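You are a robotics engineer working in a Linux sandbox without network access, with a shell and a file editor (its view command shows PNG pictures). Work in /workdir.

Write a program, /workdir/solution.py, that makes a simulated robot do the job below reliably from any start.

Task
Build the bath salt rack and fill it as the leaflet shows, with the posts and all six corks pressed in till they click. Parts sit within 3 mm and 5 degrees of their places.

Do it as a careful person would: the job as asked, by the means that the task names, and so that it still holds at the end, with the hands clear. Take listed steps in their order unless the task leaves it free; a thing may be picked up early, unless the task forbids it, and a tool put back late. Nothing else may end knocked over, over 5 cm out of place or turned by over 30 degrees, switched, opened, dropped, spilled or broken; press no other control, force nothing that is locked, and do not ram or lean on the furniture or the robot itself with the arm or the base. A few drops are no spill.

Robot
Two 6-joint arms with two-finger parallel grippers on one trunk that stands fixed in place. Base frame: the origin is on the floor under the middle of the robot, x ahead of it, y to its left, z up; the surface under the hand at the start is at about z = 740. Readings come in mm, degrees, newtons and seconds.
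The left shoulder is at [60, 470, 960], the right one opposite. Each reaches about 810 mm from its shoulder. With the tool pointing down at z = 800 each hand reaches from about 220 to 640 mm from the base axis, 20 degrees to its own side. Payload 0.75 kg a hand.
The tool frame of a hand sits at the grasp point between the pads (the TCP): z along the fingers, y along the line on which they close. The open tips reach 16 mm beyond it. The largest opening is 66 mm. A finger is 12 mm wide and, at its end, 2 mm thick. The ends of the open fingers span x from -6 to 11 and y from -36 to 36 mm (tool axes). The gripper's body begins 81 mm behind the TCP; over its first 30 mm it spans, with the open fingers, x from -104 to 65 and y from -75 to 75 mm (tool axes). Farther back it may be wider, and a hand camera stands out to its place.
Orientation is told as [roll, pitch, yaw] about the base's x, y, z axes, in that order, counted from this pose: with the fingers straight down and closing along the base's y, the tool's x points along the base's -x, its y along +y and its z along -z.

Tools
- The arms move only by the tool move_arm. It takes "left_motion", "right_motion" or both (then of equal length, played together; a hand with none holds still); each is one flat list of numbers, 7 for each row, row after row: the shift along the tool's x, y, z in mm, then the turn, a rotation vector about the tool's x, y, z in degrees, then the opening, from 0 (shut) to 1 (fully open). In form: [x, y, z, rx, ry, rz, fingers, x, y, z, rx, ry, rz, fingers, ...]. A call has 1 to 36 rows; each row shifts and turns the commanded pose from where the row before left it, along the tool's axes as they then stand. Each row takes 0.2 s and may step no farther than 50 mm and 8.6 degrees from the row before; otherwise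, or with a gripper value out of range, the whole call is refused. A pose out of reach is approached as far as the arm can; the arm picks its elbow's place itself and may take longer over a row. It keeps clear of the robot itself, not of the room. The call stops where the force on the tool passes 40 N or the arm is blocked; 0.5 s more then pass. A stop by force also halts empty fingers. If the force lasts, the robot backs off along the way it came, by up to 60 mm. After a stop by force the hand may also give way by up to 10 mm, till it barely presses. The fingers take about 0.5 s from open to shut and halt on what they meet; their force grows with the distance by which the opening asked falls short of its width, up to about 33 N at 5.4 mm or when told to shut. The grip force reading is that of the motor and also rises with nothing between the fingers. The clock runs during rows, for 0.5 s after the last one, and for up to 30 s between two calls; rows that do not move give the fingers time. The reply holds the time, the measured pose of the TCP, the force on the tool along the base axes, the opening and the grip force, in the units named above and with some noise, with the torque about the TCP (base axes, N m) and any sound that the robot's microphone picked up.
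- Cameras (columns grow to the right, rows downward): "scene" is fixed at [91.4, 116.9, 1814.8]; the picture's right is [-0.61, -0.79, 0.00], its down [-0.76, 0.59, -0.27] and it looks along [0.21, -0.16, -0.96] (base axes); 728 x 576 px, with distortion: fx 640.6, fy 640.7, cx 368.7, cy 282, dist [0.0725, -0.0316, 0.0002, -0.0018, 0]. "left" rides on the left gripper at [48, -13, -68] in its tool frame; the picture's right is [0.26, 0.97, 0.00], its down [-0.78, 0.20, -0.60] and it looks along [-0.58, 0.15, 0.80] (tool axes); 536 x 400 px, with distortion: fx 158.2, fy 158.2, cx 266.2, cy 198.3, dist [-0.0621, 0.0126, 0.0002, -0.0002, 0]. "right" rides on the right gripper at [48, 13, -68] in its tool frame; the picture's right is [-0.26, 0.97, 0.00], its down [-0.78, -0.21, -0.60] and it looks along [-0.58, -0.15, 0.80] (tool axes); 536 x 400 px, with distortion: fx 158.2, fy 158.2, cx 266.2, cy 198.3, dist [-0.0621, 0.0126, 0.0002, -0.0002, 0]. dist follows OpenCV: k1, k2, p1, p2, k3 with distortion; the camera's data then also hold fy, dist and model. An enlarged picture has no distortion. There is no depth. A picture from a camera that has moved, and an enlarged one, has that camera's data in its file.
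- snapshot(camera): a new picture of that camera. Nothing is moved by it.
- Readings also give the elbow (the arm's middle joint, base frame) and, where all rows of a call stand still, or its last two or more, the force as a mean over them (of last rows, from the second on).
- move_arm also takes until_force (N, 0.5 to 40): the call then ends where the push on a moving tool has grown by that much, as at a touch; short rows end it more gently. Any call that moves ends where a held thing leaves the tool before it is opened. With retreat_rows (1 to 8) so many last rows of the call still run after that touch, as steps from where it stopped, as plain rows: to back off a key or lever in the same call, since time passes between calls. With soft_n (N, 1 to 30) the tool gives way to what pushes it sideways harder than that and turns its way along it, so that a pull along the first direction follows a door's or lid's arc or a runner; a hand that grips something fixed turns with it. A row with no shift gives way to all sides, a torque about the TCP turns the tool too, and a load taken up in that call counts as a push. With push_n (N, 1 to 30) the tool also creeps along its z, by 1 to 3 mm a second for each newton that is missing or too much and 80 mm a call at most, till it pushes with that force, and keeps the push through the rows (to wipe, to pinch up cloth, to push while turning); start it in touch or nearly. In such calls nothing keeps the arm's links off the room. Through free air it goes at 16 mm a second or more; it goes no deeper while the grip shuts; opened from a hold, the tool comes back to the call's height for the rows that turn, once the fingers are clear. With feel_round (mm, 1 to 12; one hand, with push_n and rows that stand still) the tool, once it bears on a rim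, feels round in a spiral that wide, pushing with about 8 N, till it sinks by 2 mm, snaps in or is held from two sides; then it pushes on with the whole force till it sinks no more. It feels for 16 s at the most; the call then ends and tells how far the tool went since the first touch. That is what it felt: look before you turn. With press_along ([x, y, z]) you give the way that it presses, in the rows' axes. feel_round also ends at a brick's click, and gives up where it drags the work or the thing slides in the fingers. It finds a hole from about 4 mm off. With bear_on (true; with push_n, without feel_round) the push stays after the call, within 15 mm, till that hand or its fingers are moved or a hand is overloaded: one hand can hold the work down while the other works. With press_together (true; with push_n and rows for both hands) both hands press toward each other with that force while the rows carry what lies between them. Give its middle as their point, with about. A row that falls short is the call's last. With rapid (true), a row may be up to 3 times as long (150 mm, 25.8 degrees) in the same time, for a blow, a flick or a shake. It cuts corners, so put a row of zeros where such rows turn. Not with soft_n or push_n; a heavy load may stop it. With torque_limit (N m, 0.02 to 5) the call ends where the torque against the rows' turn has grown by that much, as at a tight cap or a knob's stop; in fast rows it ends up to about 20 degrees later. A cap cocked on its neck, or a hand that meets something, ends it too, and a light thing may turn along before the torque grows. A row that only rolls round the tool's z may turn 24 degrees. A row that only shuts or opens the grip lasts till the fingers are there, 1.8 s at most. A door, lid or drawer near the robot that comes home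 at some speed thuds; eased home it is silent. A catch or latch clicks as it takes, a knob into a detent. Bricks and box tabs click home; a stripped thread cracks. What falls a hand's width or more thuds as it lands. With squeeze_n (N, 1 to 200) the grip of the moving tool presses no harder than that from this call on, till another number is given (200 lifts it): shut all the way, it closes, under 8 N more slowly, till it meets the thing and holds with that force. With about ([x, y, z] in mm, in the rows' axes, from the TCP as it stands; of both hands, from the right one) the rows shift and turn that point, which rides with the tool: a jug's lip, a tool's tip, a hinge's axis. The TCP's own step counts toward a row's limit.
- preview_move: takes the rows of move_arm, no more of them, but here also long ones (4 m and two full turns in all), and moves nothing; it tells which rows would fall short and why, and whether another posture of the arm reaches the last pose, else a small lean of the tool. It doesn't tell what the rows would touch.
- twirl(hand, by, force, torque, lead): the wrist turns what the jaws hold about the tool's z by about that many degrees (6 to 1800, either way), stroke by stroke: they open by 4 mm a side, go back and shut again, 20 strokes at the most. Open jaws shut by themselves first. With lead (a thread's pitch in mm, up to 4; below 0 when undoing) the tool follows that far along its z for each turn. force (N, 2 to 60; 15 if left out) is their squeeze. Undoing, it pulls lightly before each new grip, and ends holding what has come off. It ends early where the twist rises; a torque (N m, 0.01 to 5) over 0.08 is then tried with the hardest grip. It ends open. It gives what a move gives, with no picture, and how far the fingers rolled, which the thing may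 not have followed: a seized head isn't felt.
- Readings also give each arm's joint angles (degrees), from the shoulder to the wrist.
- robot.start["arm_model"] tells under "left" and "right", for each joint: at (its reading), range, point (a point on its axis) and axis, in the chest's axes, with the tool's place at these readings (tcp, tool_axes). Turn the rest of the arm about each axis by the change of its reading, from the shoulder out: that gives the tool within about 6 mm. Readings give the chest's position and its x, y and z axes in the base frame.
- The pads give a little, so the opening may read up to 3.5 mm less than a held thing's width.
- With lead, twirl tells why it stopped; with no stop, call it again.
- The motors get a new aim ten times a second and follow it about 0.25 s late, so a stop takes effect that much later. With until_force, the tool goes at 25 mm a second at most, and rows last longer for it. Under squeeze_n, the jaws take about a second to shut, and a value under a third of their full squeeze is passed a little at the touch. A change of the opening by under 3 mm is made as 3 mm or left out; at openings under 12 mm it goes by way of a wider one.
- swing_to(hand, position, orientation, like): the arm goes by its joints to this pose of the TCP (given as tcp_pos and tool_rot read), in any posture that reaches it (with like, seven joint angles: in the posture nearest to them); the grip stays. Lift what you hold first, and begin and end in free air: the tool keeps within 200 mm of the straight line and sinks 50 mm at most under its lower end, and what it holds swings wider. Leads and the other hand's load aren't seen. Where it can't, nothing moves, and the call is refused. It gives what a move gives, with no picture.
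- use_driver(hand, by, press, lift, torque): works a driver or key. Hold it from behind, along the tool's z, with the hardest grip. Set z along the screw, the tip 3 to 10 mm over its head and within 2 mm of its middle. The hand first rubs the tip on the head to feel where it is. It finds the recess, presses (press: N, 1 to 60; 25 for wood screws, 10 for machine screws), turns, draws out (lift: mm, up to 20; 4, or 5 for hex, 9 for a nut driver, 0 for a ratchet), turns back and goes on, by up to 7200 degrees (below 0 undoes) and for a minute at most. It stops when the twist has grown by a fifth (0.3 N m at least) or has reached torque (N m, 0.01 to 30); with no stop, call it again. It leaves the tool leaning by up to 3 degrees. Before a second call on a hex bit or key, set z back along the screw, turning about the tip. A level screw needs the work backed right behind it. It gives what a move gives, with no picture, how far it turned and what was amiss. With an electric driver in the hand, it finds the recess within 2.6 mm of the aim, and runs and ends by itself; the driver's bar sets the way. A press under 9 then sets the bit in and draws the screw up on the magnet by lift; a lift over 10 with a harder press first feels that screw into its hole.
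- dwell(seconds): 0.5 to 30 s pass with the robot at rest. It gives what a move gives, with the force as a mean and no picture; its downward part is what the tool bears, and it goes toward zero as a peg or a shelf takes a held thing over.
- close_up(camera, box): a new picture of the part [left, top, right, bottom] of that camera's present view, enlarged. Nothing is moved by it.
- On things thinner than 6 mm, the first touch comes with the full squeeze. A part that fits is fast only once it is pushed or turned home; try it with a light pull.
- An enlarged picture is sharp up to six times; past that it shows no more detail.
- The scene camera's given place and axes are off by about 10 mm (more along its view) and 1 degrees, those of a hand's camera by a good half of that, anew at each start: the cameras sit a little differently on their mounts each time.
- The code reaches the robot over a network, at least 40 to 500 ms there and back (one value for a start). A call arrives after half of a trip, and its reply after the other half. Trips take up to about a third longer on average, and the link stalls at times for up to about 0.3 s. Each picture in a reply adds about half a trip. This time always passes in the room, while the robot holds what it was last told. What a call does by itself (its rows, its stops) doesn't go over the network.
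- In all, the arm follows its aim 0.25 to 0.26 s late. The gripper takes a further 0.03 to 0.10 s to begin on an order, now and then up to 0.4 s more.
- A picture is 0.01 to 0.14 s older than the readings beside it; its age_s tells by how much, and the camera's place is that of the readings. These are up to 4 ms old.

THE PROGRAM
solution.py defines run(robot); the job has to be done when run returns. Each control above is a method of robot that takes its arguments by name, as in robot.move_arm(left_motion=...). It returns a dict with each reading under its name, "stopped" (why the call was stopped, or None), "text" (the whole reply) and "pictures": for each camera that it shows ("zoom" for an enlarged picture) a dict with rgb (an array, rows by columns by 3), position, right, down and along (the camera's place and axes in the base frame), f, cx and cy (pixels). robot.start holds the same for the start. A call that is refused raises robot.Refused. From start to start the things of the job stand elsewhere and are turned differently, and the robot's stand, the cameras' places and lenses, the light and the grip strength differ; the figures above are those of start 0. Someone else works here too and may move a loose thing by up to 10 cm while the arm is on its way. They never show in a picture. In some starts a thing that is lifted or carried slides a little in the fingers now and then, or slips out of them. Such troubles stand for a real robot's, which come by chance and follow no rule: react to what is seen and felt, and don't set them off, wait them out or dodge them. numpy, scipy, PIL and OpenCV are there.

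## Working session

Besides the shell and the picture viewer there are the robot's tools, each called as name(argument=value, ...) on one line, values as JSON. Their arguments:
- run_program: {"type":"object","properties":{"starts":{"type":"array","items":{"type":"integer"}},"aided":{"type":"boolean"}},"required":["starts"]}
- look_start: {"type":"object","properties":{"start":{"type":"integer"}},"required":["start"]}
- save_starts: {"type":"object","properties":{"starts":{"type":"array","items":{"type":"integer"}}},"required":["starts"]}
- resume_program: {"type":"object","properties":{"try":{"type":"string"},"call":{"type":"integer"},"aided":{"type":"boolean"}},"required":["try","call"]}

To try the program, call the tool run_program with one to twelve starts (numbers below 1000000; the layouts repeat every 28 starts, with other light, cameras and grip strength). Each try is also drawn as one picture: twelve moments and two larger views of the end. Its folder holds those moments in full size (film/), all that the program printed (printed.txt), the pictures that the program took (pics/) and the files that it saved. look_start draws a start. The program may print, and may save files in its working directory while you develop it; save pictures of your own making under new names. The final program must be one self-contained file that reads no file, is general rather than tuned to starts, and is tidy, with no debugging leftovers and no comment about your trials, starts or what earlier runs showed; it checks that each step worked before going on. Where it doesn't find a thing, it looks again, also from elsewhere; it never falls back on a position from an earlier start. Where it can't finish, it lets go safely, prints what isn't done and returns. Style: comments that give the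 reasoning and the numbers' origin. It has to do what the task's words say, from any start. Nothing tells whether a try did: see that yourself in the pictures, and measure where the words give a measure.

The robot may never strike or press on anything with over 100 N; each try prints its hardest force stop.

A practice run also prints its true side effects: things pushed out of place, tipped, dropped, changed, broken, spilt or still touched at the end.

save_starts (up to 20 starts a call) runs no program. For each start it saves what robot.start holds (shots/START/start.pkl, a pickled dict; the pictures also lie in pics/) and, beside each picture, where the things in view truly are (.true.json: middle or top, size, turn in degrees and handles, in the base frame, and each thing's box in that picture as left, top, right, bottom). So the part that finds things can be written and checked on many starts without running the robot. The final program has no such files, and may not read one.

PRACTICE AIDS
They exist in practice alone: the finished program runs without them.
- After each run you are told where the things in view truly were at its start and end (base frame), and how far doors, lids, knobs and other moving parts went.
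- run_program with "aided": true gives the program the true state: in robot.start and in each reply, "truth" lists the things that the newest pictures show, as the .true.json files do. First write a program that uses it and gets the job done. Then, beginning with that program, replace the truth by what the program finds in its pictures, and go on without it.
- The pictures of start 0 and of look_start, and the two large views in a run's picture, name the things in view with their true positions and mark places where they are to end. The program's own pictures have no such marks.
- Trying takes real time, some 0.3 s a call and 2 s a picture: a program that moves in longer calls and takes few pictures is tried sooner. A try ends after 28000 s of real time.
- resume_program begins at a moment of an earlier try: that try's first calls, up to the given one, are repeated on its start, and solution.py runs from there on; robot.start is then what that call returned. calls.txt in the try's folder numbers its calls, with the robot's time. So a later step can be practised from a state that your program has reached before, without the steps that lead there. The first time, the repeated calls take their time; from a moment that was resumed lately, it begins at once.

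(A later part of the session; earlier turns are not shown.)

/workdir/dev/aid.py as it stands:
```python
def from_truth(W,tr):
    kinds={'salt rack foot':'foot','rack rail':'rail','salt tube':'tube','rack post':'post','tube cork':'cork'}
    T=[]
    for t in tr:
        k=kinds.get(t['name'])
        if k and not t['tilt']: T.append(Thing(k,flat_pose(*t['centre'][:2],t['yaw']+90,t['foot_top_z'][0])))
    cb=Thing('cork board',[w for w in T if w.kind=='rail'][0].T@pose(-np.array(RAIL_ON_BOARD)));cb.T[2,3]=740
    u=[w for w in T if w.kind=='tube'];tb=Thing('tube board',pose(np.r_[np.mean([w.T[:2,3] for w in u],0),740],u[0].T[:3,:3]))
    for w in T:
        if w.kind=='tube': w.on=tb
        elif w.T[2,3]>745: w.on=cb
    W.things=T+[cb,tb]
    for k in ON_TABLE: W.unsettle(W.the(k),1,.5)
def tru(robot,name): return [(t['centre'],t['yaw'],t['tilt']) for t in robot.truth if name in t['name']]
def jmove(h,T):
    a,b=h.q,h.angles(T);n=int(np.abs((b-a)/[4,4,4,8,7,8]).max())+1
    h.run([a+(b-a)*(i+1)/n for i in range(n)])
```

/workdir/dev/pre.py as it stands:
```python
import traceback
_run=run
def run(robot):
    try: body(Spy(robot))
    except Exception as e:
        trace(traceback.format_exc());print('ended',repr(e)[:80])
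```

```bash
cd /workdir && cat mk.sh && wc -l src/*.py dev/*.py exp/*.py
```

```text
#!/bin/bash
# mk.sh EXPERIMENT : library + debugging + experiment -> solution.py
cat src/[1-8]*.py dev/debug.py dev/aid.py dev/pre.py exp/$1.py > solution.py; python3 -m py_compile solution.py
    95 src/10_geom.py
   201 src/20_shapes.py
   206 src/30_vision.py
   208 src/35_search.py
    48 src/40_kin.py
    61 src/45_gripper.py
   248 src/50_hand.py
   202 src/60_world.py
   220 src/65_survey.py
   343 src/70_handling.py
   251 src/80_job.py
   266 dev/70_old.py
    17 dev/aid.py
    12 dev/c1.py
    17 dev/cal1.py
    27 dev/cal2.py
    40 dev/debug.py
    26 dev/fit0.py
    16 dev/fr1.py
    36 dev/lib0.py
    23 dev/lib1.py
    14 dev/mont.py
     6 dev/pre.py
     6 dev/rect.py
    11 dev/sv.py
    18 dev/t1.py
    29 dev/t10.py
    13 dev/t11.py
    27 dev/t12.py
    16 dev/t2.py
    93 dev/t3.py
    54 dev/t4.py
    14 dev/t5.py
    10 dev/t6.py
    12 dev/t7.py
    10 dev/t8.py
    17 dev/t9.py
    27 exp/e1.py
    21 exp/e10.py
    18 exp/e11.py
    42 exp/e12.py
    16 exp/e13.py
    37 exp/e14.py
    15 exp/e15.py
    14 exp/e16.py
    25 exp/e17.py
    18 exp/e2.py
    20 exp/e3.py
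    27 exp/e4.py
    47 exp/e5.py
    20 exp/e6.py
    16 exp/e7.py
    34 exp/e8.py
    26 exp/e9.py
     1 exp/full.py
  3337 total
```

```bash
cd /workdir && cat src/10_geom.py src/20_shapes.py
```

```text
import numpy as np
import cv2
from scipy.optimize import linear_sum_assignment
from scipy.spatial import ConvexHull

# ----------------------------------------------------------------------------------------------
# Geometry.  Poses are 4 x 4 matrices; lengths are in mm, angles in degrees unless said otherwise.
# ----------------------------------------------------------------------------------------------
X, Y, Z = np.eye(3)
inverse = np.linalg.inv
FINGERS_DOWN = np.diag([-1.0, 1.0, -1.0])       # the tool's axes at roll = pitch = yaw = 0


def norm(v):
    return float(np.linalg.norm(v))


def unit(v):
    return np.asarray(v, float) / np.maximum(np.linalg.norm(v, axis=-1, keepdims=True), 1e-9)


def wrap(angle, period=360.0):
    return (angle + period / 2) % period - period / 2


def turn(vector):
    """Rotation matrix of a rotation vector in degrees."""
    return cv2.Rodrigues(np.radians(np.asarray(vector, float)))[0]


def turn_of(R):
    """Rotation vector, in degrees, of a rotation matrix."""
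    return np.degrees(cv2.Rodrigues(np.ascontiguousarray(R[:3, :3]))[0].ravel())


def turn_between(a, b):
    """The least rotation that takes direction a to direction b."""
    axis = np.cross(a, b)
    return turn(unit(axis) * np.degrees(np.arctan2(norm(axis), np.dot(a, b))))


def angle_between(a, b):
    return float(np.degrees(np.arctan2(norm(np.cross(a, b)), np.dot(a, b))))


def heading(v):
    return float(np.degrees(np.arctan2(v[1], v[0])))


def toward(azimuth):
    return np.array([np.cos(np.radians(azimuth)), np.sin(np.radians(azimuth)), 0.0])


def pose(p=(0, 0, 0), R=None):
    T = np.eye(4)
    T[:3, 3] = p
    if R is not None:
        T[:3, :3] = R
    return T


def apply(T, points):
    return np.asarray(points, float) @ T[:3, :3].T + T[:3, 3]


def shifted(T, by):
    return pose(by) @ T


def turned_about(R, point):
    return pose(point - R @ point, R)


def nudged(T, step):
    """T shifted by step[:3] and turned about its own origin by step[3:], both in the outer frame."""
    return pose(T[:3, 3] + step[:3], turn(step[3:]) @ T[:3, :3])


def difference(A, B):
    """The step that nudges B onto A."""
    return np.r_[A[:3, 3] - B[:3, 3], turn_of(A[:3, :3] @ B[:3, :3].T)]


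def tool_pose(p, azimuth, tilt):
    """The tool at p with its jaws level, its fingers leaning by tilt from straight down toward azimuth."""
    return pose(p, turn(azimuth * Z) @ turn(-tilt * Y) @ FINGERS_DOWN)


def lattice(ranges, step):
    """Points on the faces of a box."""
    grid = np.stack(np.meshgrid(*[np.linspace(a, b, int(np.ceil((b - a) / step)) + 1) for a, b in ranges]), -1)
    grid = grid.reshape(-1, 3)
    return grid[np.any((grid == grid.min(axis=0)) | (grid == grid.max(axis=0)), axis=1)]


# ----------------------------------------------------------------------------------------------
# The things.  Sizes are those of the kit, measured in enlarged pictures.  Flat things have their
# origin under their middle and their y along their length; round ones have it at their lower end.
# ----------------------------------------------------------------------------------------------
TABLE_Z = 740.0
FOOT_SIZE = (76.0, 262.0, 19.5)
RAIL_SIZE = (42.0, 262.0, 10.0)
POST_Y = (120.0, -120.0)
TUBE_Y = (90.0, 54.0, 18.0, -18.0, -54.0, -90.0)     # left to right, seen from the label (at -x)
# The leaflet's order of the salts, with each one's place on the colour wheel.
HUES = {'red': 0, 'orange': 30, 'yellow': 55, 'green': 115, 'blue': 205, 'purple': 275}
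TUBE_HOLE_R, PEG_HOLE_R, CORK_HOLE_R = 12.75, 4.45, 9.55
POST_R, PEG_R, POST_LOW, POST_HIGH, POST_LENGTH = 8.0, 4.0, 11.0, 66.0, 84.0
TUBE_R, TUBE_LENGTH, SALT_LEVEL = 12.0, 110.0, 91.0
CORK_R, PLUG_R, PLUG_LENGTH, CORK_LENGTH = 13.0, 9.2, 11.0, 24.0
PLATE = 7.0                                     # thickness of both boards
CORK_STRIP_TOP, TUBE_STRIP_TOP, RAIL_REST = 21.0, 33.0, 19.3
CORK_HOLES = [(x, y) for x in (-70.0, -10.0) for y in (100.0, 40.0, -20.0)]
POST_HOLES = [(-70.0, -90.0), (-10.0, -90.0)]
RAIL_ON_BOARD = (67.0, 0.0, RAIL_REST)
TUBE_HOLES = [(x, y) for x in (-45.0, 45.0) for y in (80.0, 0.0, -80.0)]
ON_TABLE = ('foot', 'cork board', 'tube board')
SPACING = 3.0                                   # between the points at which edges are looked for


class Shape:
    """A thing's solids (for hiding and collisions) and its edges (for finding it in pictures)."""

    def __init__(self):
        self.boxes, self.drums = [], []
        self.fixed = np.zeros((0, 4, 3))        # per edge point: place, tangent, both faces' normals
        self.height = 0.0

    @property
    def radius(self):
        """Of a ball round the middle that holds it."""
        flat = max([norm(np.abs(m[:2]) + h[:2]) for m, h in self.boxes] + [drum[3] for drum in self.drums])
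        return np.hypot(flat, self.height / 2)

    def _edge(self, points, tangents, first, second):
        rows = np.stack(np.broadcast_arrays(points, tangents, first, second), axis=1)
        self.fixed = np.concatenate([self.fixed, rows])

    def line(self, a, b, first, second):
        a, b = np.asarray(a, float), np.asarray(b, float)
        n = max(2, int(norm(b - a) / SPACING))
        self._edge(a + (np.arange(n)[:, None] + 0.5) / n * (b - a), unit(b - a), first, second)
        return self

    def circle(self, x, y, z, radius, cap, wall=1.0):
        """The edge between a face with normal cap * z and a wall that faces out (1) or in (-1)."""
        a = np.linspace(0, 2 * np.pi, int(max(16, 3 * radius)), endpoint=False)
        out = np.c_[np.cos(a), np.sin(a), 0 * a]
        self._edge((x, y, z) + radius * out, np.cross(Z, out), cap * Z, wall * out)
        return self

    def box(self, x, y, z, size, edges=True):
        half = np.array(size) / 2
        middle = np.array([x, y, z + half[2]])
        self.boxes.append((middle, half))
        self.height = max(self.height, z + size[2])
        for i in range(3 * edges):
            along, a, b = np.roll(np.eye(3), -i, axis=0)
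            for first in (a, -a):
                for second in (b, -b):
                    corner = middle + half * (first + second)
                    self.line(corner - half * along, corner + half * along, first, second)
        return self

    def drum(self, low, high, radius, low_radius=None, caps=(-1, 1)):
        low_radius = low_radius or radius
        self.drums.append((low, high, low_radius, radius))
        self.height = max(self.height, high)
        for cap in caps:
            self.circle(0, 0, high if cap > 0 else low, radius if cap > 0 else low_radius, cap)
        return self

    def edges(self, eye):
        """The edge points that face the eye: place, tangent, the way out, and whether an outline."""
        place, tangent, first, second = self.fixed.transpose(1, 0, 2)
        facing = [np.sum((eye - place) * n, axis=1) > 0 for n in (first, second)]
        keep = facing[0] | facing[1]
        parts = [(place[keep], tangent[keep], (first + second)[keep], (facing[0] ^ facing[1])[keep])]
        away = norm(eye[:2])
        for low, high, low_radius, radius in self.drums:
            if away > 1.05 * max(radius, low_radius):
                n = max(4, int((high - low) / 2))
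                s = (np.arange(n)[:, None] + 0.5) / n
                for side in (1, -1):
                    out = toward(heading(eye) + side * np.degrees(np.arccos(radius / away)))
                    a, b = low * Z + low_radius * out, high * Z + radius * out
                    parts.append((a + s * (b - a), 0 * s + unit(b - a), 0 * s + out, np.ones(n, bool)))
        return [np.concatenate(column) for column in zip(*parts)]

    def hit(self, eye, rays, grow=0.0):
        """For each ray eye + t * ray, the t at which it first meets a solid, or infinity."""
        first = np.full(len(rays), np.inf)
        rays = np.where(np.abs(rays) < 1e-9, 1e-9, rays)
        spans = []
        for middle, half in self.boxes:
            a, b = (middle - half - grow - eye) / rays, (middle + half + grow - eye) / rays
            spans.append((np.minimum(a, b).max(axis=1), np.maximum(a, b).min(axis=1)))
        for low, high, low_radius, radius in self.drums:
            flat = np.sum(rays[:, :2] ** 2, axis=1)
            near = -(rays[:, :2] @ eye[:2]) / flat
            room = near ** 2 - (eye[:2] @ eye[:2] - ((radius + low_radius) / 2 + grow) ** 2) / flat
            half = np.where(room > 0, np.sqrt(np.abs(room)), -1.0)
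            a, b = (low - grow - eye[2]) / rays[:, 2], (high + grow - eye[2]) / rays[:, 2]
            spans.append((np.maximum(near - half, np.minimum(a, b)), np.minimum(near + half, np.maximum(a, b))))
        for enter, leave in spans:
            first = np.where((enter < leave) & (enter > 0), np.minimum(first, enter), first)
        return first

    def distance(self, points):
        """How far each point lies outside the solids (negative inside)."""
        gaps = [np.abs(points - middle) - half for middle, half in self.boxes]
        for low, high, _, radius in self.drums:
            gaps.append(np.c_[np.hypot(points[:, 0], points[:, 1]) - radius,
                              np.abs(points[:, 2] - (low + high) / 2) - (high - low) / 2])
        return np.min([np.linalg.norm(np.maximum(g, 0), axis=1) + np.minimum(g.max(axis=1), 0)
                       for g in gaps], axis=0)


def holed_bar(size):
    shape = Shape().box(0, 0, 0, size)
    for y in TUBE_Y + POST_Y:
        shape.circle(0, y, size[2], TUBE_HOLE_R if y in TUBE_Y else PEG_HOLE_R, 1, -1)
    return shape


def cork_board():
    shape = Shape().box(0, 0, 0, (200, 266, PLATE))
    for x, _ in POST_HOLES:
        shape.box(x, 5, PLATE, (36, 234, CORK_STRIP_TOP - PLATE))
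    for x, y in CORK_HOLES:
        shape.circle(x, y, CORK_STRIP_TOP, CORK_HOLE_R, 1, -1)
    for y in (72, -72):
        shape.box(RAIL_ON_BOARD[0], y, PLATE, (54, 10, RAIL_REST - PLATE), edges=False)
    return shape


def tube_board():
    shape = Shape().box(0, 0, 0, (200, 262, PLATE))
    for x in (-45, 45):
        shape.box(x, 0, PLATE, (44, 220, TUBE_STRIP_TOP - PLATE))
    return shape


SHAPES = {
    'foot': holed_bar(FOOT_SIZE),
    'rail': holed_bar(RAIL_SIZE),
    'cork board': cork_board(),
    'tube board': tube_board(),
    'post': Shape().drum(0, POST_LOW, PEG_R, caps=(-1,)).drum(POST_LOW, POST_HIGH, POST_R)
                   .drum(POST_HIGH, POST_LENGTH - 4, PEG_R, caps=()).drum(POST_LENGTH - 4, POST_LENGTH, 3.0, PEG_R, caps=()),
    'tube': Shape().drum(0, TUBE_LENGTH, TUBE_R, caps=(1,)).circle(0, 0, TUBE_LENGTH, TUBE_R - 2, 1, -1)
                   .circle(0, 0, 0.6, TUBE_R - 0.7, -1),
    'cork': Shape().drum(0, PLUG_LENGTH, PLUG_R, 8.5, caps=(-1,)).drum(PLUG_LENGTH, CORK_LENGTH, CORK_R, caps=(-1,))
                   .circle(0, 0, CORK_LENGTH - 0.4, CORK_R - 0.5, 1),     # its top edge is rounded
}


def flat_pose(x, y, yaw, z=TABLE_Z):
    return pose((x, y, z), turn(yaw * Z))


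class Thing:
    def __init__(self, kind, T, on=None, name=None, shape=None):
        self.kind, self.name, self.T = kind, name or kind, T
        self.on = on                            # the big thing that it sits on, if any
        self.shape = shape or SHAPES[kind]
        self.sure = True                        # whether it is known well enough how it lies

    def at(self, x, y, z):
        return apply(self.T, (x, y, z))

    @property
    def axis(self):
        return self.T[:3, 2]

    @property
    def middle(self):
        return self.at(0, 0, self.shape.height / 2)



class Seat:
    """A place on a big thing.  mouths: how far above it a part is when its end meets each hole on its way."""

    def __init__(self, base, local, mouths=(), tube=None, cost=0.0):
        self.base, self.local, self.mouths, self.tube, self.cost = base, local, mouths, tube, cost
        self.hover = max(mouths, default=5) + 20            # the height from which it is looked at
        self.part, self.clicked, self.done = None, False, False

    @property
    def T(self):
        if self.tube:                           # a cork goes where its tube's rim is, which has some play
            return pose(self.tube.at(0, 0, TUBE_LENGTH - PLUG_LENGTH), self.base.T[:3, :3])
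        return self.base.T @ self.local
```

```bash
cd /workdir && cat src/80_job.py
```

```text
# ----------------------------------------------------------------------------------------------
# The job, step by step as on the leaflet.
# ----------------------------------------------------------------------------------------------
# Heights above the foot's underside at which the parts' lower ends rest.
POST_SEAT, RAIL_SEAT, TUBE_SEAT = 8.8, 75.0, 12.3
FOOT_OUTLINE = lattice([(-FOOT_SIZE[0] / 2, FOOT_SIZE[0] / 2), (-FOOT_SIZE[1] / 2, FOOT_SIZE[1] / 2), (5, 5)], 8)


class Job:
    def __init__(self, robot):
        self.world = World(robot)
        self.scout, self.worker = Scout(self.world), Worker(self.world)
        self.seats = {}                         # by the name of what belongs there

    # ---- when something goes wrong

    def persist(self, step, *arguments):
        """Runs a step until it works, six times at the most, sorting out what went wrong in between."""
        trouble = None
        for _ in range(6):
            try:
                if trouble:
                    self.recover(trouble)
                return step(*arguments)
            except Trouble as error:
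                trouble = error
                trace('TROUBLE', error)
                checkpoint(self, 'trouble')
        raise trouble

    def recover(self, trouble):
        world, lost = self.world, [trouble.thing] if isinstance(trouble, Lost) else []
        for hand in world.hands:
            if hand.held:
                hand.open_to(0)
                if abs(hand.width - hand.span) > 6:
                    lost.append(hand.held)
                    hand.held.T, hand.held.on, hand.held = hand.origin.T, hand.origin.base, None
                    trace('DROPPED', lost[-1].name)
            if world.clearance(hand, hand.T, hand.width) < 15 and not hand.held:
                hand.open_to(min(hand.width + 6, FULL_OPENING))
                hand.rise(50)
            if hand.held and isinstance(trouble, Stuck):
                self.put_away(hand)
        for thing in lost:
            self.find_again(thing)

    def find_again(self, thing):
        if thing.kind in ON_TABLE:
            self.scout.find_big(thing.kind)
            return
        for seat in self.seats.values():
            if seat.part is thing:
                seat.part, seat.clicked = None, False
        if thing.kind == 'cork':
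            thing.on = self.world.the('cork board')
            self.scout.find_corks()
        else:
            self.scout.find_big(thing.on.kind)

    def put_away(self, hand):
        """Puts a load back where it came from."""
        thing = hand.held
        self.worker.put(hand, hand.origin)
        thing.sure = thing.kind != 'cork'

    # ---- corks that lie badly

    def lay_aside(self, cork):
        """Moves a cork to a free spot: upright if one grip can do that, else lying so that the next one can."""
        world, hand, board = self.world, self.world.right, self.world.the('cork board')
        spot = self.scout.free_spot()
        out = heading(apply(board.T, spot) - hand.link.shoulder) - heading(board.T[:, 0])
        seats = [Seat(board, pose(spot))]
        for swing in (0, 45, -45, 90, -90):     # of the plug's way from straight out
            R = turn((out + swing) * Z) @ turn(-90 * Y)
            seats.append(Seat(board, pose(spot + CORK_R * Z - 17.5 * R[:, 2], R), cost=3 + abs(swing) / 90))
        _, width, T, seat = self.worker.plan(hand, cork, seats, any_way=True)
        if seat is None:
            return False
        self.worker.take(hand, cork, width, T)
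        hand.origin = seat
        self.put_away(hand)
        cork.sure = seat is seats[0]
        return True

    # ---- step 1: the foot

    def strain(self, T):
        """With the foot at T, the longest way that an arm has to reach: the right one to posts, the left to tubes."""
        return max(norm((apply(T, (0, y, 0)) - hand.link.shoulder)[:2])
                   for hand, ys in ((self.world.right, POST_Y), (self.world.left, TUBE_Y)) for y in ys)

    def way_gaps(self, goal, things):
        """For each thing, its least gap to the foot at each of nine points on its straight way to the goal."""
        start = self.world.the('foot').T
        way = [apply(nudged(start, share * difference(goal, start)), FOOT_OUTLINE) for share in np.linspace(0, 1, 9)]
        return np.array([[thing.shape.distance(apply(inverse(thing.T), points + up * Z)).min() for points in way]
                         for thing in things for up in [8 * (thing.kind == 'cork')]]).reshape(-1, 9)

    def place_for_foot(self):
        """Where both arms reach all of the rack best: square to the table's edge, 15 mm or more from it."""
        world, foot = self.world, self.world.the('foot')
        boards = [world.the('cork board'), world.the('tube board')]
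        edge = boards[0].T @ world.edge
        middle = np.mean(apply(inverse(edge), [board.middle for board in boards])[:, 1])
        yaw, best = 180 * (foot.T[:3, 0] @ edge[:3, 0] < 0), (self.strain(foot.T) - 20, foot.T)
        if best[0] > 640 or abs(wrap(heading(foot.T[:, 0]) - heading(edge[:, 0]), 180)) > 12:
            best = (best[0] + 20 * (abs(wrap(heading(foot.T[:, 0]), 180)) > 12), foot.T)
            for x in FOOT_SIZE[0] / 2 + np.array([15, 35, 55]):
                for y in middle + np.arange(-40, 41, 5):
                    goal = edge @ pose((x, y, 0), turn(yaw * Z))
                    gaps = self.way_gaps(goal, boards)
                    if self.strain(goal) < best[0] and np.all(gaps.min(axis=1) > np.minimum(gaps[:, 0] - 1, 6)) and gaps[:, -1].min() > 15:
                        best = self.strain(goal), goal
        return best[1]

    def set_foot(self):
        """Clears the corks out of the rack's way and draws the foot to where it is best built on."""
        world, foot, passed_over = self.world, self.world.the('foot'), []
        for _ in range(10):
            goal, corks = self.place_for_foot(), [cork for cork in self.scout.loose_corks() if cork not in passed_over]
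            gaps = self.way_gaps(goal, corks)
            # Next to the finished rack there would be no room to lean the hand over a lying cork.
            crowding = [cork for cork, gap in zip(corks, gaps) if gap.min() < 8 or gap[-1] < (18 if cork.axis[2] > 0.95 else 90)]
            trace('FOOT', foot.T[:2, 3], heading(foot.T[:, 0]), goal[:2, 3], self.strain(foot.T), self.strain(goal), gaps.min(axis=1), gaps[:, -1], len(crowding))
            if crowding:
                if not crowding[0].sure:
                    self.scout.examine(crowding[0])
                elif not self.lay_aside(crowding[0]):
                    passed_over.append(crowding[0])
            elif goal is foot.T:
                return
            else:
                self.worker.slide(goal, self.scout.make_way)
                if passed_over:
                    passed_over = []
                    self.scout.find_corks()

    # ---- steps 2 to 6

    def plan_rack(self):
        foot = self.world.the('foot')
        for y, name in zip(POST_Y, ('left post', 'right post')):
            self.seats[name] = Seat(foot, pose((0, y, POST_SEAT)), [POST_LOW])
        self.seats['rail'] = Seat(foot, pose((0, 0, RAIL_SEAT)), [POST_LENGTH - POST_HIGH])
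        for y, colour in zip(TUBE_Y, HUES):
            tube = next(thing for thing in self.world.things if thing.name == colour + ' tube')
            self.seats[tube.name] = Seat(foot, pose((0, y, TUBE_SEAT)), [RAIL_SEAT + RAIL_SIZE[2] - TUBE_SEAT, FOOT_SIZE[2] - TUBE_SEAT])
            self.seats['cork of the ' + tube.name] = Seat(foot, None, [PLUG_LENGTH], tube)

    def fetch(self, hand, name):
        """Takes the part for a seat; of several alike, the easiest."""
        world, seat = self.world, self.seats[name]
        if seat.tube:
            return self.fetch_cork(hand, seat)
        parts = [thing for thing in world.things if thing.name in (name, name.split()[-1]) and thing.on is not seat.base]
        for part in sorted(parts, key=lambda thing: thing.T[0, 3]):
            _, width, T, found = self.worker.plan(hand, part, [seat])
            if found:
                self.scout.make_way(hand)
                return self.worker.take(hand, part, width, T)
        raise Trouble(f'there is no way to take the {name}')

    def fetch_cork(self, hand, seat):
        """Lying corks go first, since the far tubes need the hand to lean as much as they do."""
        if not self.scout.loose_corks():
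            self.scout.find_corks()
        for turned in range(3):
            corks = sorted(self.scout.loose_corks(), key=lambda cork: (cork.axis[2] > 0.9, -cork.T[1, 3]))
            for cork in corks:
                if not cork.sure:
                    self.scout.examine(cork)
                cost, width, T, _ = self.worker.plan(hand, cork, [seat])
                if cost < 7 + 2 * turned:
                    self.scout.make_way(hand)
                    return self.worker.take(hand, cork, width, T)
            if not any(self.lay_aside(cork) for cork in corks):
                break
        raise Trouble('there is no cork to be had')

    def install(self, name):
        """Brings one part into its seat from whatever state it is in, and sees that it is home."""
        seat = self.seats[name]
        hand = self.world.left if name.endswith('tube') and not seat.tube else self.world.right
        clicks = bool(seat.tube) or name.endswith('post')
        if seat.part is None:
            if not hand.held:
                self.fetch(hand, name)
            self.scout.make_way(hand)
            self.worker.put(hand, seat, clicks)
        else:
            self.scout.face(hand, seat.part.middle, 200, -30 * hand.sign, 35)
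        for _ in range(3):
            proud = self.worker.stands_proud(hand, seat)
            if seat.clicked or proud < (0.8 if clicks else 2.5):
                seat.part.T, seat.done = seat.T, True
                return
            if seat.part.kind == 'tube':
                break
            self.worker.press_top(hand, seat)
        raise Trouble(f'the {name} is not home')

    def build(self):
        world, scout = self.world, self.scout
        self.persist(scout.prepare)
        self.persist(lambda: scout.name_tubes(scout.find_big('tube board')))
        self.persist(scout.find_big, 'cork board')
        self.persist(scout.find_big, 'foot')
        self.persist(scout.find_edge)
        self.persist(scout.find_corks)
        self.plan_rack()
        checkpoint(self, 'surveyed')
        self.assemble()

    def assemble(self):
        world, scout = self.world, self.scout
        if not any(seat.part for seat in self.seats.values()) and not world.right.held:
            self.persist(self.set_foot)
        tubes = [colour + ' tube' for colour in HUES]
        corks = ['cork of the ' + tube for tube in tubes]
        # Within a step the far end comes first, so that the hand never works across what is in.
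        for names, hand in ((['left post', 'right post'], world.right), (['rail'], world.right),
                            (tubes[:3], world.left), (tubes[3:], world.left), (corks, world.right)):
            if names is corks and not any(self.seats[name].part for name in corks) and not hand.held:
                self.persist(scout.find_corks)  # taking the rail may have set one rolling
            for name in sorted(names, key=lambda name: hand.sign * self.seats[name].T[1, 3]):
                if not self.seats[name].done:
                    checkpoint(self, name)
                    self.persist(self.install, name)
                    trace('DONE', name)

    def finish(self):
        for hand in self.world.hands:
            try:
                if hand.held:
                    self.put_away(hand)
                self.scout.park(hand)
            except Trouble as trouble:
                print(f'While clearing the hands: {trouble}.')
        missing = [name for name, seat in self.seats.items() if not seat.done]
        print('Not done: ' + (', '.join(missing) or 'the whole rack') if missing or not self.seats else 'The rack is built and filled.')


def run(robot):
    job = Job(robot)
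    try:
        job.build()
    except Trouble as trouble:
        print(f'Stopped: {trouble}.')
    job.finish()
```

```bash
cd /workdir && cat src/70_handling.py
```

```text
# ----------------------------------------------------------------------------------------------
# Taking things and putting them in.
# ----------------------------------------------------------------------------------------------
PAD = np.array([PAD_X, 0, 8.0])                 # the point between the pads that a thing's axis goes through
ROOM = 6.0                                      # between each open finger and the thing
LIFT = {'post': 35, 'tube': 50, 'cork': 35, 'rail': 35}         # takes it well clear of its holder
# Where to try for a hole, in mm away from the shoulder and to the left of that.
PECKS = [(0, 0), (1.5, 0), (-1.2, 0), (0.5, 1.3), (0.5, -1.3), (2.8, 0), (-2.5, 0), (0, 0), (1.5, 2.5), (1.5, -2.5)]


def spun(kind, step=15):
    """The turns about its own axis that leave a thing as it is."""
    return [pose(R=turn(angle * Z)) for angle in range(0, 360, 180 if kind == 'rail' else step)]


def grips_for(kind, any_way=False):
    """Ways to hold a thing, the best first: cost, width, and the tool's pose in the thing's frame.

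    A lean of 20 degrees from its axis shows the thing best.  More is needed to reach far or to take
    what lies on its side, and a negative lean has the camera on top.
    """
    grips = []
    for lean in range(-150, 151, 10) if any_way else range(-75, 80, 5):
        cost = 0 if any_way else abs(lean - 20) / 20 if lean >= 0 else 1.5 - lean / 25
        if kind == 'cork':
            # The pads cover the head; drawn back by 3.5 mm they still hold, and keep off what it lies on.
            T = tool_pose((17.5 + 4.5 * np.cos(np.radians(lean))) * Z, 0, lean) @ pose(-PAD)
            grips += [(cost + back / 7, 2 * CORK_R, T @ pose(-back * Z)) for back in (0, 3.5)[:1 + (abs(lean) > 35)]]
        else:
            width, height, spin = {'post': (2 * POST_R, 46, 0), 'tube': (2 * TUBE_R, 101, 0), 'rail': (RAIL_SIZE[0], 9, 90)}[kind]
            grips.append((cost, width, tool_pose(height * Z, spin, lean) @ pose(-PAD)))
    if any_way and kind == 'cork':              # end to end, for one that lies along a wall
        grips += [(1.5, CORK_LENGTH, tool_pose(12 * Z, 0, 90) @ pose(R=turn(roll * Z)) @ pose(-PAD - 2 * Z))
                  for roll in (90, -90)]
    return sorted(grips, key=lambda grip: grip[0])


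class Worker:
    def __init__(self, world):
        self.world = world

    # ---- choosing a grip

    def easiest(self, hand, poses, width, rise, thing):
        """Of some tool poses, the one that is easiest to come straight down to, and its cost."""
        poses = [T for T in poses if T[2, 2] < -0.2]
        costs = [hand.awkwardness(T) + max(0, angle_between(T[:3, 2], -Z) - 35) / 40 for T in poses]
        best = np.inf, None
        for i in np.argsort(costs):
            if costs[i] >= best[0]:
                break
            cost, gap = max(costs[i], hand.awkwardness(shifted(poses[i], rise * Z))), 40.0
            # Brushing what lies right under the tips does no harm, so the lowest test is 3 mm up.
            for up in np.r_[3, 10, np.arange(20, rise + 1, 15)]:
                if gap >= 1.5 and cost < best[0]:
                    gap = min(gap, self.world.clearance(hand, shifted(poses[i], up * Z), width, [thing]) - 0.1 * min(up - 3, 40))
            cost += max(0, 8 - gap) ** 2 / 10
            if gap >= 1.5 and cost < best[0]:
                best = cost, poses[i]
        return best

    def plan(self, hand, thing, seats, any_way=False):
        """The easiest way to move a thing to one of the seats: cost, width, the tool's pose to take it, seat."""
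        best, turns = (np.inf, None, None, None), spun(thing.kind)
        for cost, width, grip in grips_for(thing.kind, any_way):
            if cost >= best[0]:
                break
            more, start = self.easiest(hand, [thing.T @ R @ grip for R in turns], width + 2 * ROOM, LIFT[thing.kind] + 15, thing)
            for seat in seats:
                if cost + more + seat.cost < best[0]:
                    last, _ = self.easiest(hand, [seat.T @ R @ grip for R in turns], width + 8, seat.hover, thing)
                    best = min(best, (cost + more + seat.cost + last, width, start, seat), key=lambda way: way[0])
        trace('plan', thing.name, hand.side, float(best[0]), *([angle_between(-best[2][:3, 2], thing.axis), angle_between(-best[2][:3, 2], Z), heading(best[2][:3, 2]), hand.angles(best[2])] if best[2] is not None else []))
        return best

    # ---- taking

    def look(self, hand, base, points, wide=False):
        """Takes an enlarged picture of some points and measures a big thing by it, or else by a whole one."""
        pictures = [hand.picture(points)]
        if wide or not self.world.locate(hand, pictures, base):
            pictures.insert(0, hand.picture())
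            if not self.world.locate(hand, pictures, base):
                raise Lost(base)
        return pictures

    def check_place(self, hand, thing):
        """Looks whether a thing is where it is thought to be, and measures it there."""
        pictures = self.look(hand, thing.on, around(thing, 40))
        tipped = thing.kind == 'cork' and thing.axis[2] < 0.998
        spread = [1.5, 1.5, 0.7, 3, 3, 4] if tipped else [1.5, 1.5, 0.3, 0.5, 0.5, 1.0]
        if not self.world.refine(pictures, thing, spread, axes=np.eye(3)):
            raise Lost(thing)

    def take(self, hand, thing, width, T):
        """Grips a thing with the tool at T, or where the thing turns out to need it, and lifts it."""
        grip, lift = inverse(T) @ thing.T, LIFT[thing.kind]
        pad = apply(inverse(grip), PAD)

        def aim():
            # A round thing's fit may spin it about its axis, which the hand must not follow.
            R = thing.T[:3, :3] @ grip[:3, :3].T if thing.kind == 'rail' else turn_between(T[:3, :3] @ grip[:3, 2], thing.axis) @ T[:3, :3]
            return pose(thing.T[:3, 3] - R @ grip[:3, 3], R)

        hand.opening = width + 2 * ROOM
        self.world.travel(hand, shifted(T, (lift + 10) * Z))
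        self.check_place(hand, thing)
        hand.settle(shifted(aim(), 18 * Z), PAD, 2.5)
        hand.settle(aim(), PAD)
        self.check_place(hand, thing)
        trace('  off by', apply(inverse(hand.T) @ aim(), PAD) - PAD)
        if norm(apply(aim(), PAD) - apply(hand.T, PAD)) > 2.5:
            hand.settle(aim(), PAD)
        hand.open_to(0)
        trace('  width', hand.width)
        if not width - 4 < hand.width < width + 1.5:
            hand.open_to(width + 2 * ROOM)
            raise Lost(thing)
        hand.held, hand.grip, hand.span = thing, inverse(hand.T) @ thing.T, width
        hand.origin = Seat(thing.on, inverse(thing.on.T) @ thing.T, {'post': [POST_LOW], 'tube': [26]}.get(thing.kind, []))
        # The pads square the thing up and draw it into their middle.
        axis = hand.grip[:3, 2]
        square = Y * np.sign(axis[1]) if abs(grip[1, 2]) > 0.7 else axis * (1, 0, 1)
        hand.grip = turned_about(turn_between(axis, square), PAD) @ hand.grip
        hand.grip[1, 3] -= apply(hand.grip, pad)[1]
        self.world.unsettle(thing.on, 0.5, 0.2)
        thing.on = None
        hand.update()
        hand.rise(lift, 30)

    # ---- putting in

    def watch(self, hand, seat, wide=False):
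        """Measures the seat, and the load in the fingers, which may have slid or swung there."""
        world, thing = self.world, hand.held
        pictures = self.look(hand, seat.base, np.r_[around(thing, 12), apply(seat.T, lattice([(-20, 20)] * 3, 40))], wide)
        # Gravity pulls it along its axis, and it can swing about the line between the pads.
        along = thing.axis if abs(hand.grip[1, 2]) < 0.7 else hand.T[:3, 2]
        axes, pivot = np.c_[np.cross(hand.T[:3, 1], along), hand.T[:3, 1], along], apply(hand.T, PAD)
        swing = 5.0 if thing.kind == 'cork' else 2.5
        if not (world.refine(pictures, thing, [1.0, 0.4, 2.5, 1.0, swing, 0.5], pivot, axes, least=0.55)
                or world.refine(pictures, thing, [3.0, 0.5, 6.0, 1.5, 3 * swing, 0.5], pivot, axes, tries=6)):
            raise Trouble(f'the {thing.name} is not seen in the fingers')
        hand.grip = inverse(hand.T) @ thing.T
        if seat.tube:
            world.refine(pictures[-1:], seat.tube, [0.3, 0.3, 0.2, 0.7, 0.7, 0.01], seat.tube.at(0, 0, 20))
        trace('  at', self.offset(hand, seat), thing.axis * 57.3, 'grip', apply(inverse(hand.grip), PAD))

    @staticmethod
    def offset(hand, seat):
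        return (hand.held.T - seat.T)[:3, 3]

    @staticmethod
    def over(hand, seat, like, up, aside=(0, 0, 0)):
        """The tool pose nearest to like that holds the load square, that far above its seat."""
        home = seat.T
        R = turn_between(like[:3, :3] @ hand.grip[:3, 2], home[:3, 2]) @ like[:3, :3]
        if hand.held.kind == 'rail':
            R = turn(wrap(heading(home[:, 0]) - heading(R @ hand.grip[:3, 0]), 180) * Z) @ R
        return pose(home[:3, 3] + up * Z + aside - R @ hand.grip[:3, 3], R)

    def approach(self, hand, seat):
        """Brings the load to just above its seat's first mouth.  Returns the tool's pose for the seat."""
        thing, tip = hand.held, hand.grip[:3, 3]
        poses = [seat.T @ R @ inverse(hand.grip) for R in spun(thing.kind, 5)]
        like = self.easiest(hand, poses, hand.span + 6, seat.hover, thing)[1]
        if like is None:
            raise Stuck(f'the {thing.name} is held so that it does not reach its place')
        if thing.kind == 'rail':
            # Right under the hand the rail would hide the foot.
            self.world.travel(hand, self.over(hand, seat, like, seat.hover + 5, -55 * unit(seat.T[:3, 0] * seat.T[0, 0])))
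            self.watch(hand, seat, wide=True)
            hand.glide(self.over(hand, seat, like, seat.hover - 5))
        else:
            self.world.travel(hand, self.over(hand, seat, like, seat.hover))
            self.watch(hand, seat, wide=True)
            hand.settle(self.over(hand, seat, like, seat.hover - 11), tip, 3.0)
            self.watch(hand, seat)
        return like

    def enter(self, hand, seat, like, mouth, pivot=None):
        """Pecks with the load's end round the hole, whose mouth is that far above the seat, till it drops in.

        The arm can't be aimed better than to a millimetre or two, and the holes leave less than one.
        Rubbing would not search sideways, as the waist is too soft to overcome the friction.  A flat
        end is leaned by 8 degrees, so that its low edge dips in and leads the rest.  A tube that is
        already through the rail swings about it, at the pivot's height.
        """
        kind, tip, home = hand.held.kind, hand.grip[:3, 3], seat.T
        out = unit((home[:3, 3] - hand.link.shoulder) * (1, 1, 0))
        side, lean = np.cross(Z, out), 8 * (kind in ('post', 'cork'))

        def at(up, aside, twist=0.0):
            T = self.over(hand, seat, like, mouth + up, aside if pivot is None else 0 * X)
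            if pivot is None:
                return turned_about(turn(twist * Z - lean * side), apply(T, tip)) @ T
            return turned_about(turn_between(-Z, aside - (pivot - mouth) * Z), apply(home, pivot * Z)) @ T

        drift = 0.1 * lean * out
        hand.settle(at(4, drift), tip)
        for i, (a, b) in enumerate(PECKS):
            aside, twist = a * out + b * side, (kind == 'rail') * 0.6 * (0, 0, 1, -1)[i % 4]
            hand.peck([at(up, aside + drift, twist) for up in (2, 0, -1.5, -2, -2)], tip)
            offset = self.offset(hand, seat)
            trace('  enter', i, offset @ out, offset @ side, offset[2] - mouth, hand.force[2])
            if offset[2] < mouth - 2.5:
                return True
            drift += 0.4 * np.clip(aside + 0.1 * lean * out - offset, -3, 3) * (1, 1, 0)
        return False

    def sink(self, hand, seat, like, to):
        """Lets the load down till it is that far above its seat."""
        hand.glide(self.over(hand, seat, like, to), 20, free=False)
        trace('  sunk', self.offset(hand, seat), hand.force)

    def press(self, hand, T, point, most):
        """Bears down with a point of the tool, harder and harder, till a click or till it has sunk that far."""
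        spot, lean = apply(T, point), np.zeros(3)
        for force in range(4, 35, 3):
            sunk = apply(hand.T, point) - spot
            if 'snap' in hand.heard or -sunk[2] > most:
                break
            lean -= 0.6 * sunk * (1, 1, 0) * (force > 4)
            hand.bear(shifted(T, sunk[2] * Z + lean), point, force)
            trace('  press', force, apply(hand.T, point) - spot, hand.force, hand.width)
        hand.relax()

    def put(self, hand, seat, press=False):
        """Puts the load in or on a seat, presses it till it clicks if asked, and lets go."""
        thing, hand.heard = hand.held, ''
        like = self.approach(hand, seat)
        try:
            for i, mouth in enumerate(seat.mouths):
                if i:
                    self.sink(hand, seat, like, mouth + 5)
                if not self.enter(hand, seat, like, mouth, seat.mouths[0] - 5 if i else None):
                    raise Trouble(f'the {thing.name} does not find its hole')
        except Trouble:
            self.world.unsettle(seat.base, 2.0, 1.0)
            hand.rise(seat.hover - self.offset(hand, seat)[2], 30)
            raise
        self.sink(hand, seat, like, min(2, self.offset(hand, seat)[2]) if press else 0)
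        if press:
            self.press(hand, self.over(hand, seat, like, 0), hand.grip[:3, 3], 5)
        elif self.offset(hand, seat)[2] > 0.5:
            hand.bear(self.over(hand, seat, like, 0), hand.grip[:3, 3], 2)
            hand.relax()
        hand.held, thing.T, thing.on, seat.part = None, seat.T, seat.base, thing
        seat.clicked = 'snap' in hand.heard
        self.world.unsettle(seat.base, 1.5, 0.6)
        hand.open_to(hand.span + 8)
        hand.rise(45)

    # ---- making sure

    def stands_proud(self, hand, seat):
        """Measures a part in its seat from where the hand is, and returns by how much it is too high."""
        thing = seat.part
        thing.T, thing.on = seat.T, None
        try:
            pictures = self.look(hand, seat.base, around(thing, 30), wide=thing.kind == 'rail')
        finally:
            thing.T, thing.on = seat.T, seat.base
        spread = [0.4, 0.4, 4, 2.5, 1.0, 0.2] if thing.kind == 'rail' else [0.6, 0.6, 4, 1.0, 1.0, 0.01]
        if not self.world.refine(pictures, thing, spread, thing.at(0, 0, 0), tries=5):
            raise Lost(thing)
        ends = [(0, y * (thing.kind == 'rail'), 0) for y in POST_Y]
        proud = float(np.max(apply(thing.T, ends)[:, 2] - apply(seat.T, ends)[:, 2]))
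        trace('PROUD', thing.name, proud, seat.clicked, thing.axis * 57.3)
        return proud

    def press_top(self, hand, seat):
        """Presses a part home with the fingertips: on a cork's top, a post's shoulder or the rail's high end."""
        thing, hand.heard = seat.part, ''
        spots = {'cork': [(0, 0, CORK_LENGTH)], 'post': [(0, 0, POST_HIGH)], 'rail': [(0, y, RAIL_SIZE[2]) for y in (108, -108)]}
        spot = max(apply(thing.T, spots[thing.kind]), key=lambda point: point[2])
        tip, width = np.array([TIP_X[1], 0, TIP_Z]), (2 * PEG_R + 2 * ROOM) * (thing.kind == 'post')
        poses = [tool_pose(spot, azimuth, tilt) @ pose(-tip) for tilt in range(5, 65, 5) for azimuth in range(-90, 91, 15)]
        T = self.easiest(hand, poses, width, 30, thing)[1]
        if T is None:
            raise Trouble(f'the {thing.name} is out of reach')
        hand.opening = width
        self.world.travel(hand, shifted(T, 30 * Z))
        hand.settle(shifted(T, 4 * Z), tip)
        hand.open_to(0)
        hand.glide(shifted(T, -Z), 15, free=False)
        self.press(hand, T, tip, 2 + (thing.T - seat.T)[2, 3] + 10 * (thing.kind == 'rail'))
        seat.clicked |= 'snap' in hand.heard
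        self.world.unsettle(seat.base, 1.5, 0.6)
        if width:
            hand.open_to(width)
        hand.rise(45)
        hand.open_to(40)

    # ---- sliding the foot

    def slide(self, goal, make_way):
        """Pinches the wall between two recesses of the foot and draws it over the table to the goal."""
        world, foot, options = self.world, self.world.the('foot'), []
        for hand in world.hands:
            for y in np.convolve(TUBE_Y, (0.5, 0.5), 'valid'):
                for spin in (0, 180):
                    for lean in range(0, 45, 5):
                        # The tips' lower corners go 5.5 mm down into the recesses, which are 8 deep.
                        tips = (0, y, FOOT_SIZE[2] - 5.5 + 4.9 * np.sin(np.radians(lean)))
                        grip = tool_pose(tips, spin, lean) @ pose((-PAD_X, 0, -TIP_Z))
                        cost = max(hand.awkwardness(shifted(T @ grip, up * Z)) for T in (foot.T, goal) for up in (0, 40))
                        options.append((cost + abs(y) / 72 + abs(lean - 10) / 15, hand, grip))
        for cost, hand, grip in sorted(options, key=lambda option: option[0]):
            if cost == np.inf:
                raise Trouble('the foot is out of reach')
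            if min(world.clearance(hand, foot.T @ grip, 28, [foot]), world.clearance(hand, goal @ grip, 28, world.family(foot))) > 5:
                break
        make_way(hand)
        hand.opening, tips = 27, (PAD_X, 0, TIP_Z)
        world.travel(hand, shifted(foot.T @ grip, 45 * Z))
        for up in (12, 0):
            if not world.locate(hand, [hand.picture()], foot):
                raise Lost(foot)
            hand.settle(shifted(foot.T @ grip, up * Z), tips, 1.5)
        hand.open_to(0)
        trace('slide', hand.side, cost, hand.width)
        if 7 < hand.width < 14:
            grip, aim = inverse(foot.T) @ hand.T, goal
            hand.glide(aim @ grip, free=False)
            # The soft arm lags behind its aim by the foot's drag, so the aim is moved on by what is missing.
            for _ in range(4):
                miss = difference(goal, hand.T @ inverse(grip)) * (1, 1, 0, 0, 0, 1)
                trace('  miss', miss)
                if norm(miss[:2]) < 3 and abs(miss[5]) < 1.5:
                    break
                aim = nudged(aim, 0.6 * miss)
                hand.tremble(hand.angles(aim @ grip))
            now = hand.T @ inverse(grip)
            world.put(foot, flat_pose(now[0, 3], now[1, 3], heading(now[:, 0])))
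            hand.relax()
        hand.open_to(24)
        hand.rise(60)
        world.unsettle(foot, 3, 2)
        if not world.locate(hand, [hand.picture()], foot):
            raise Lost(foot)
```

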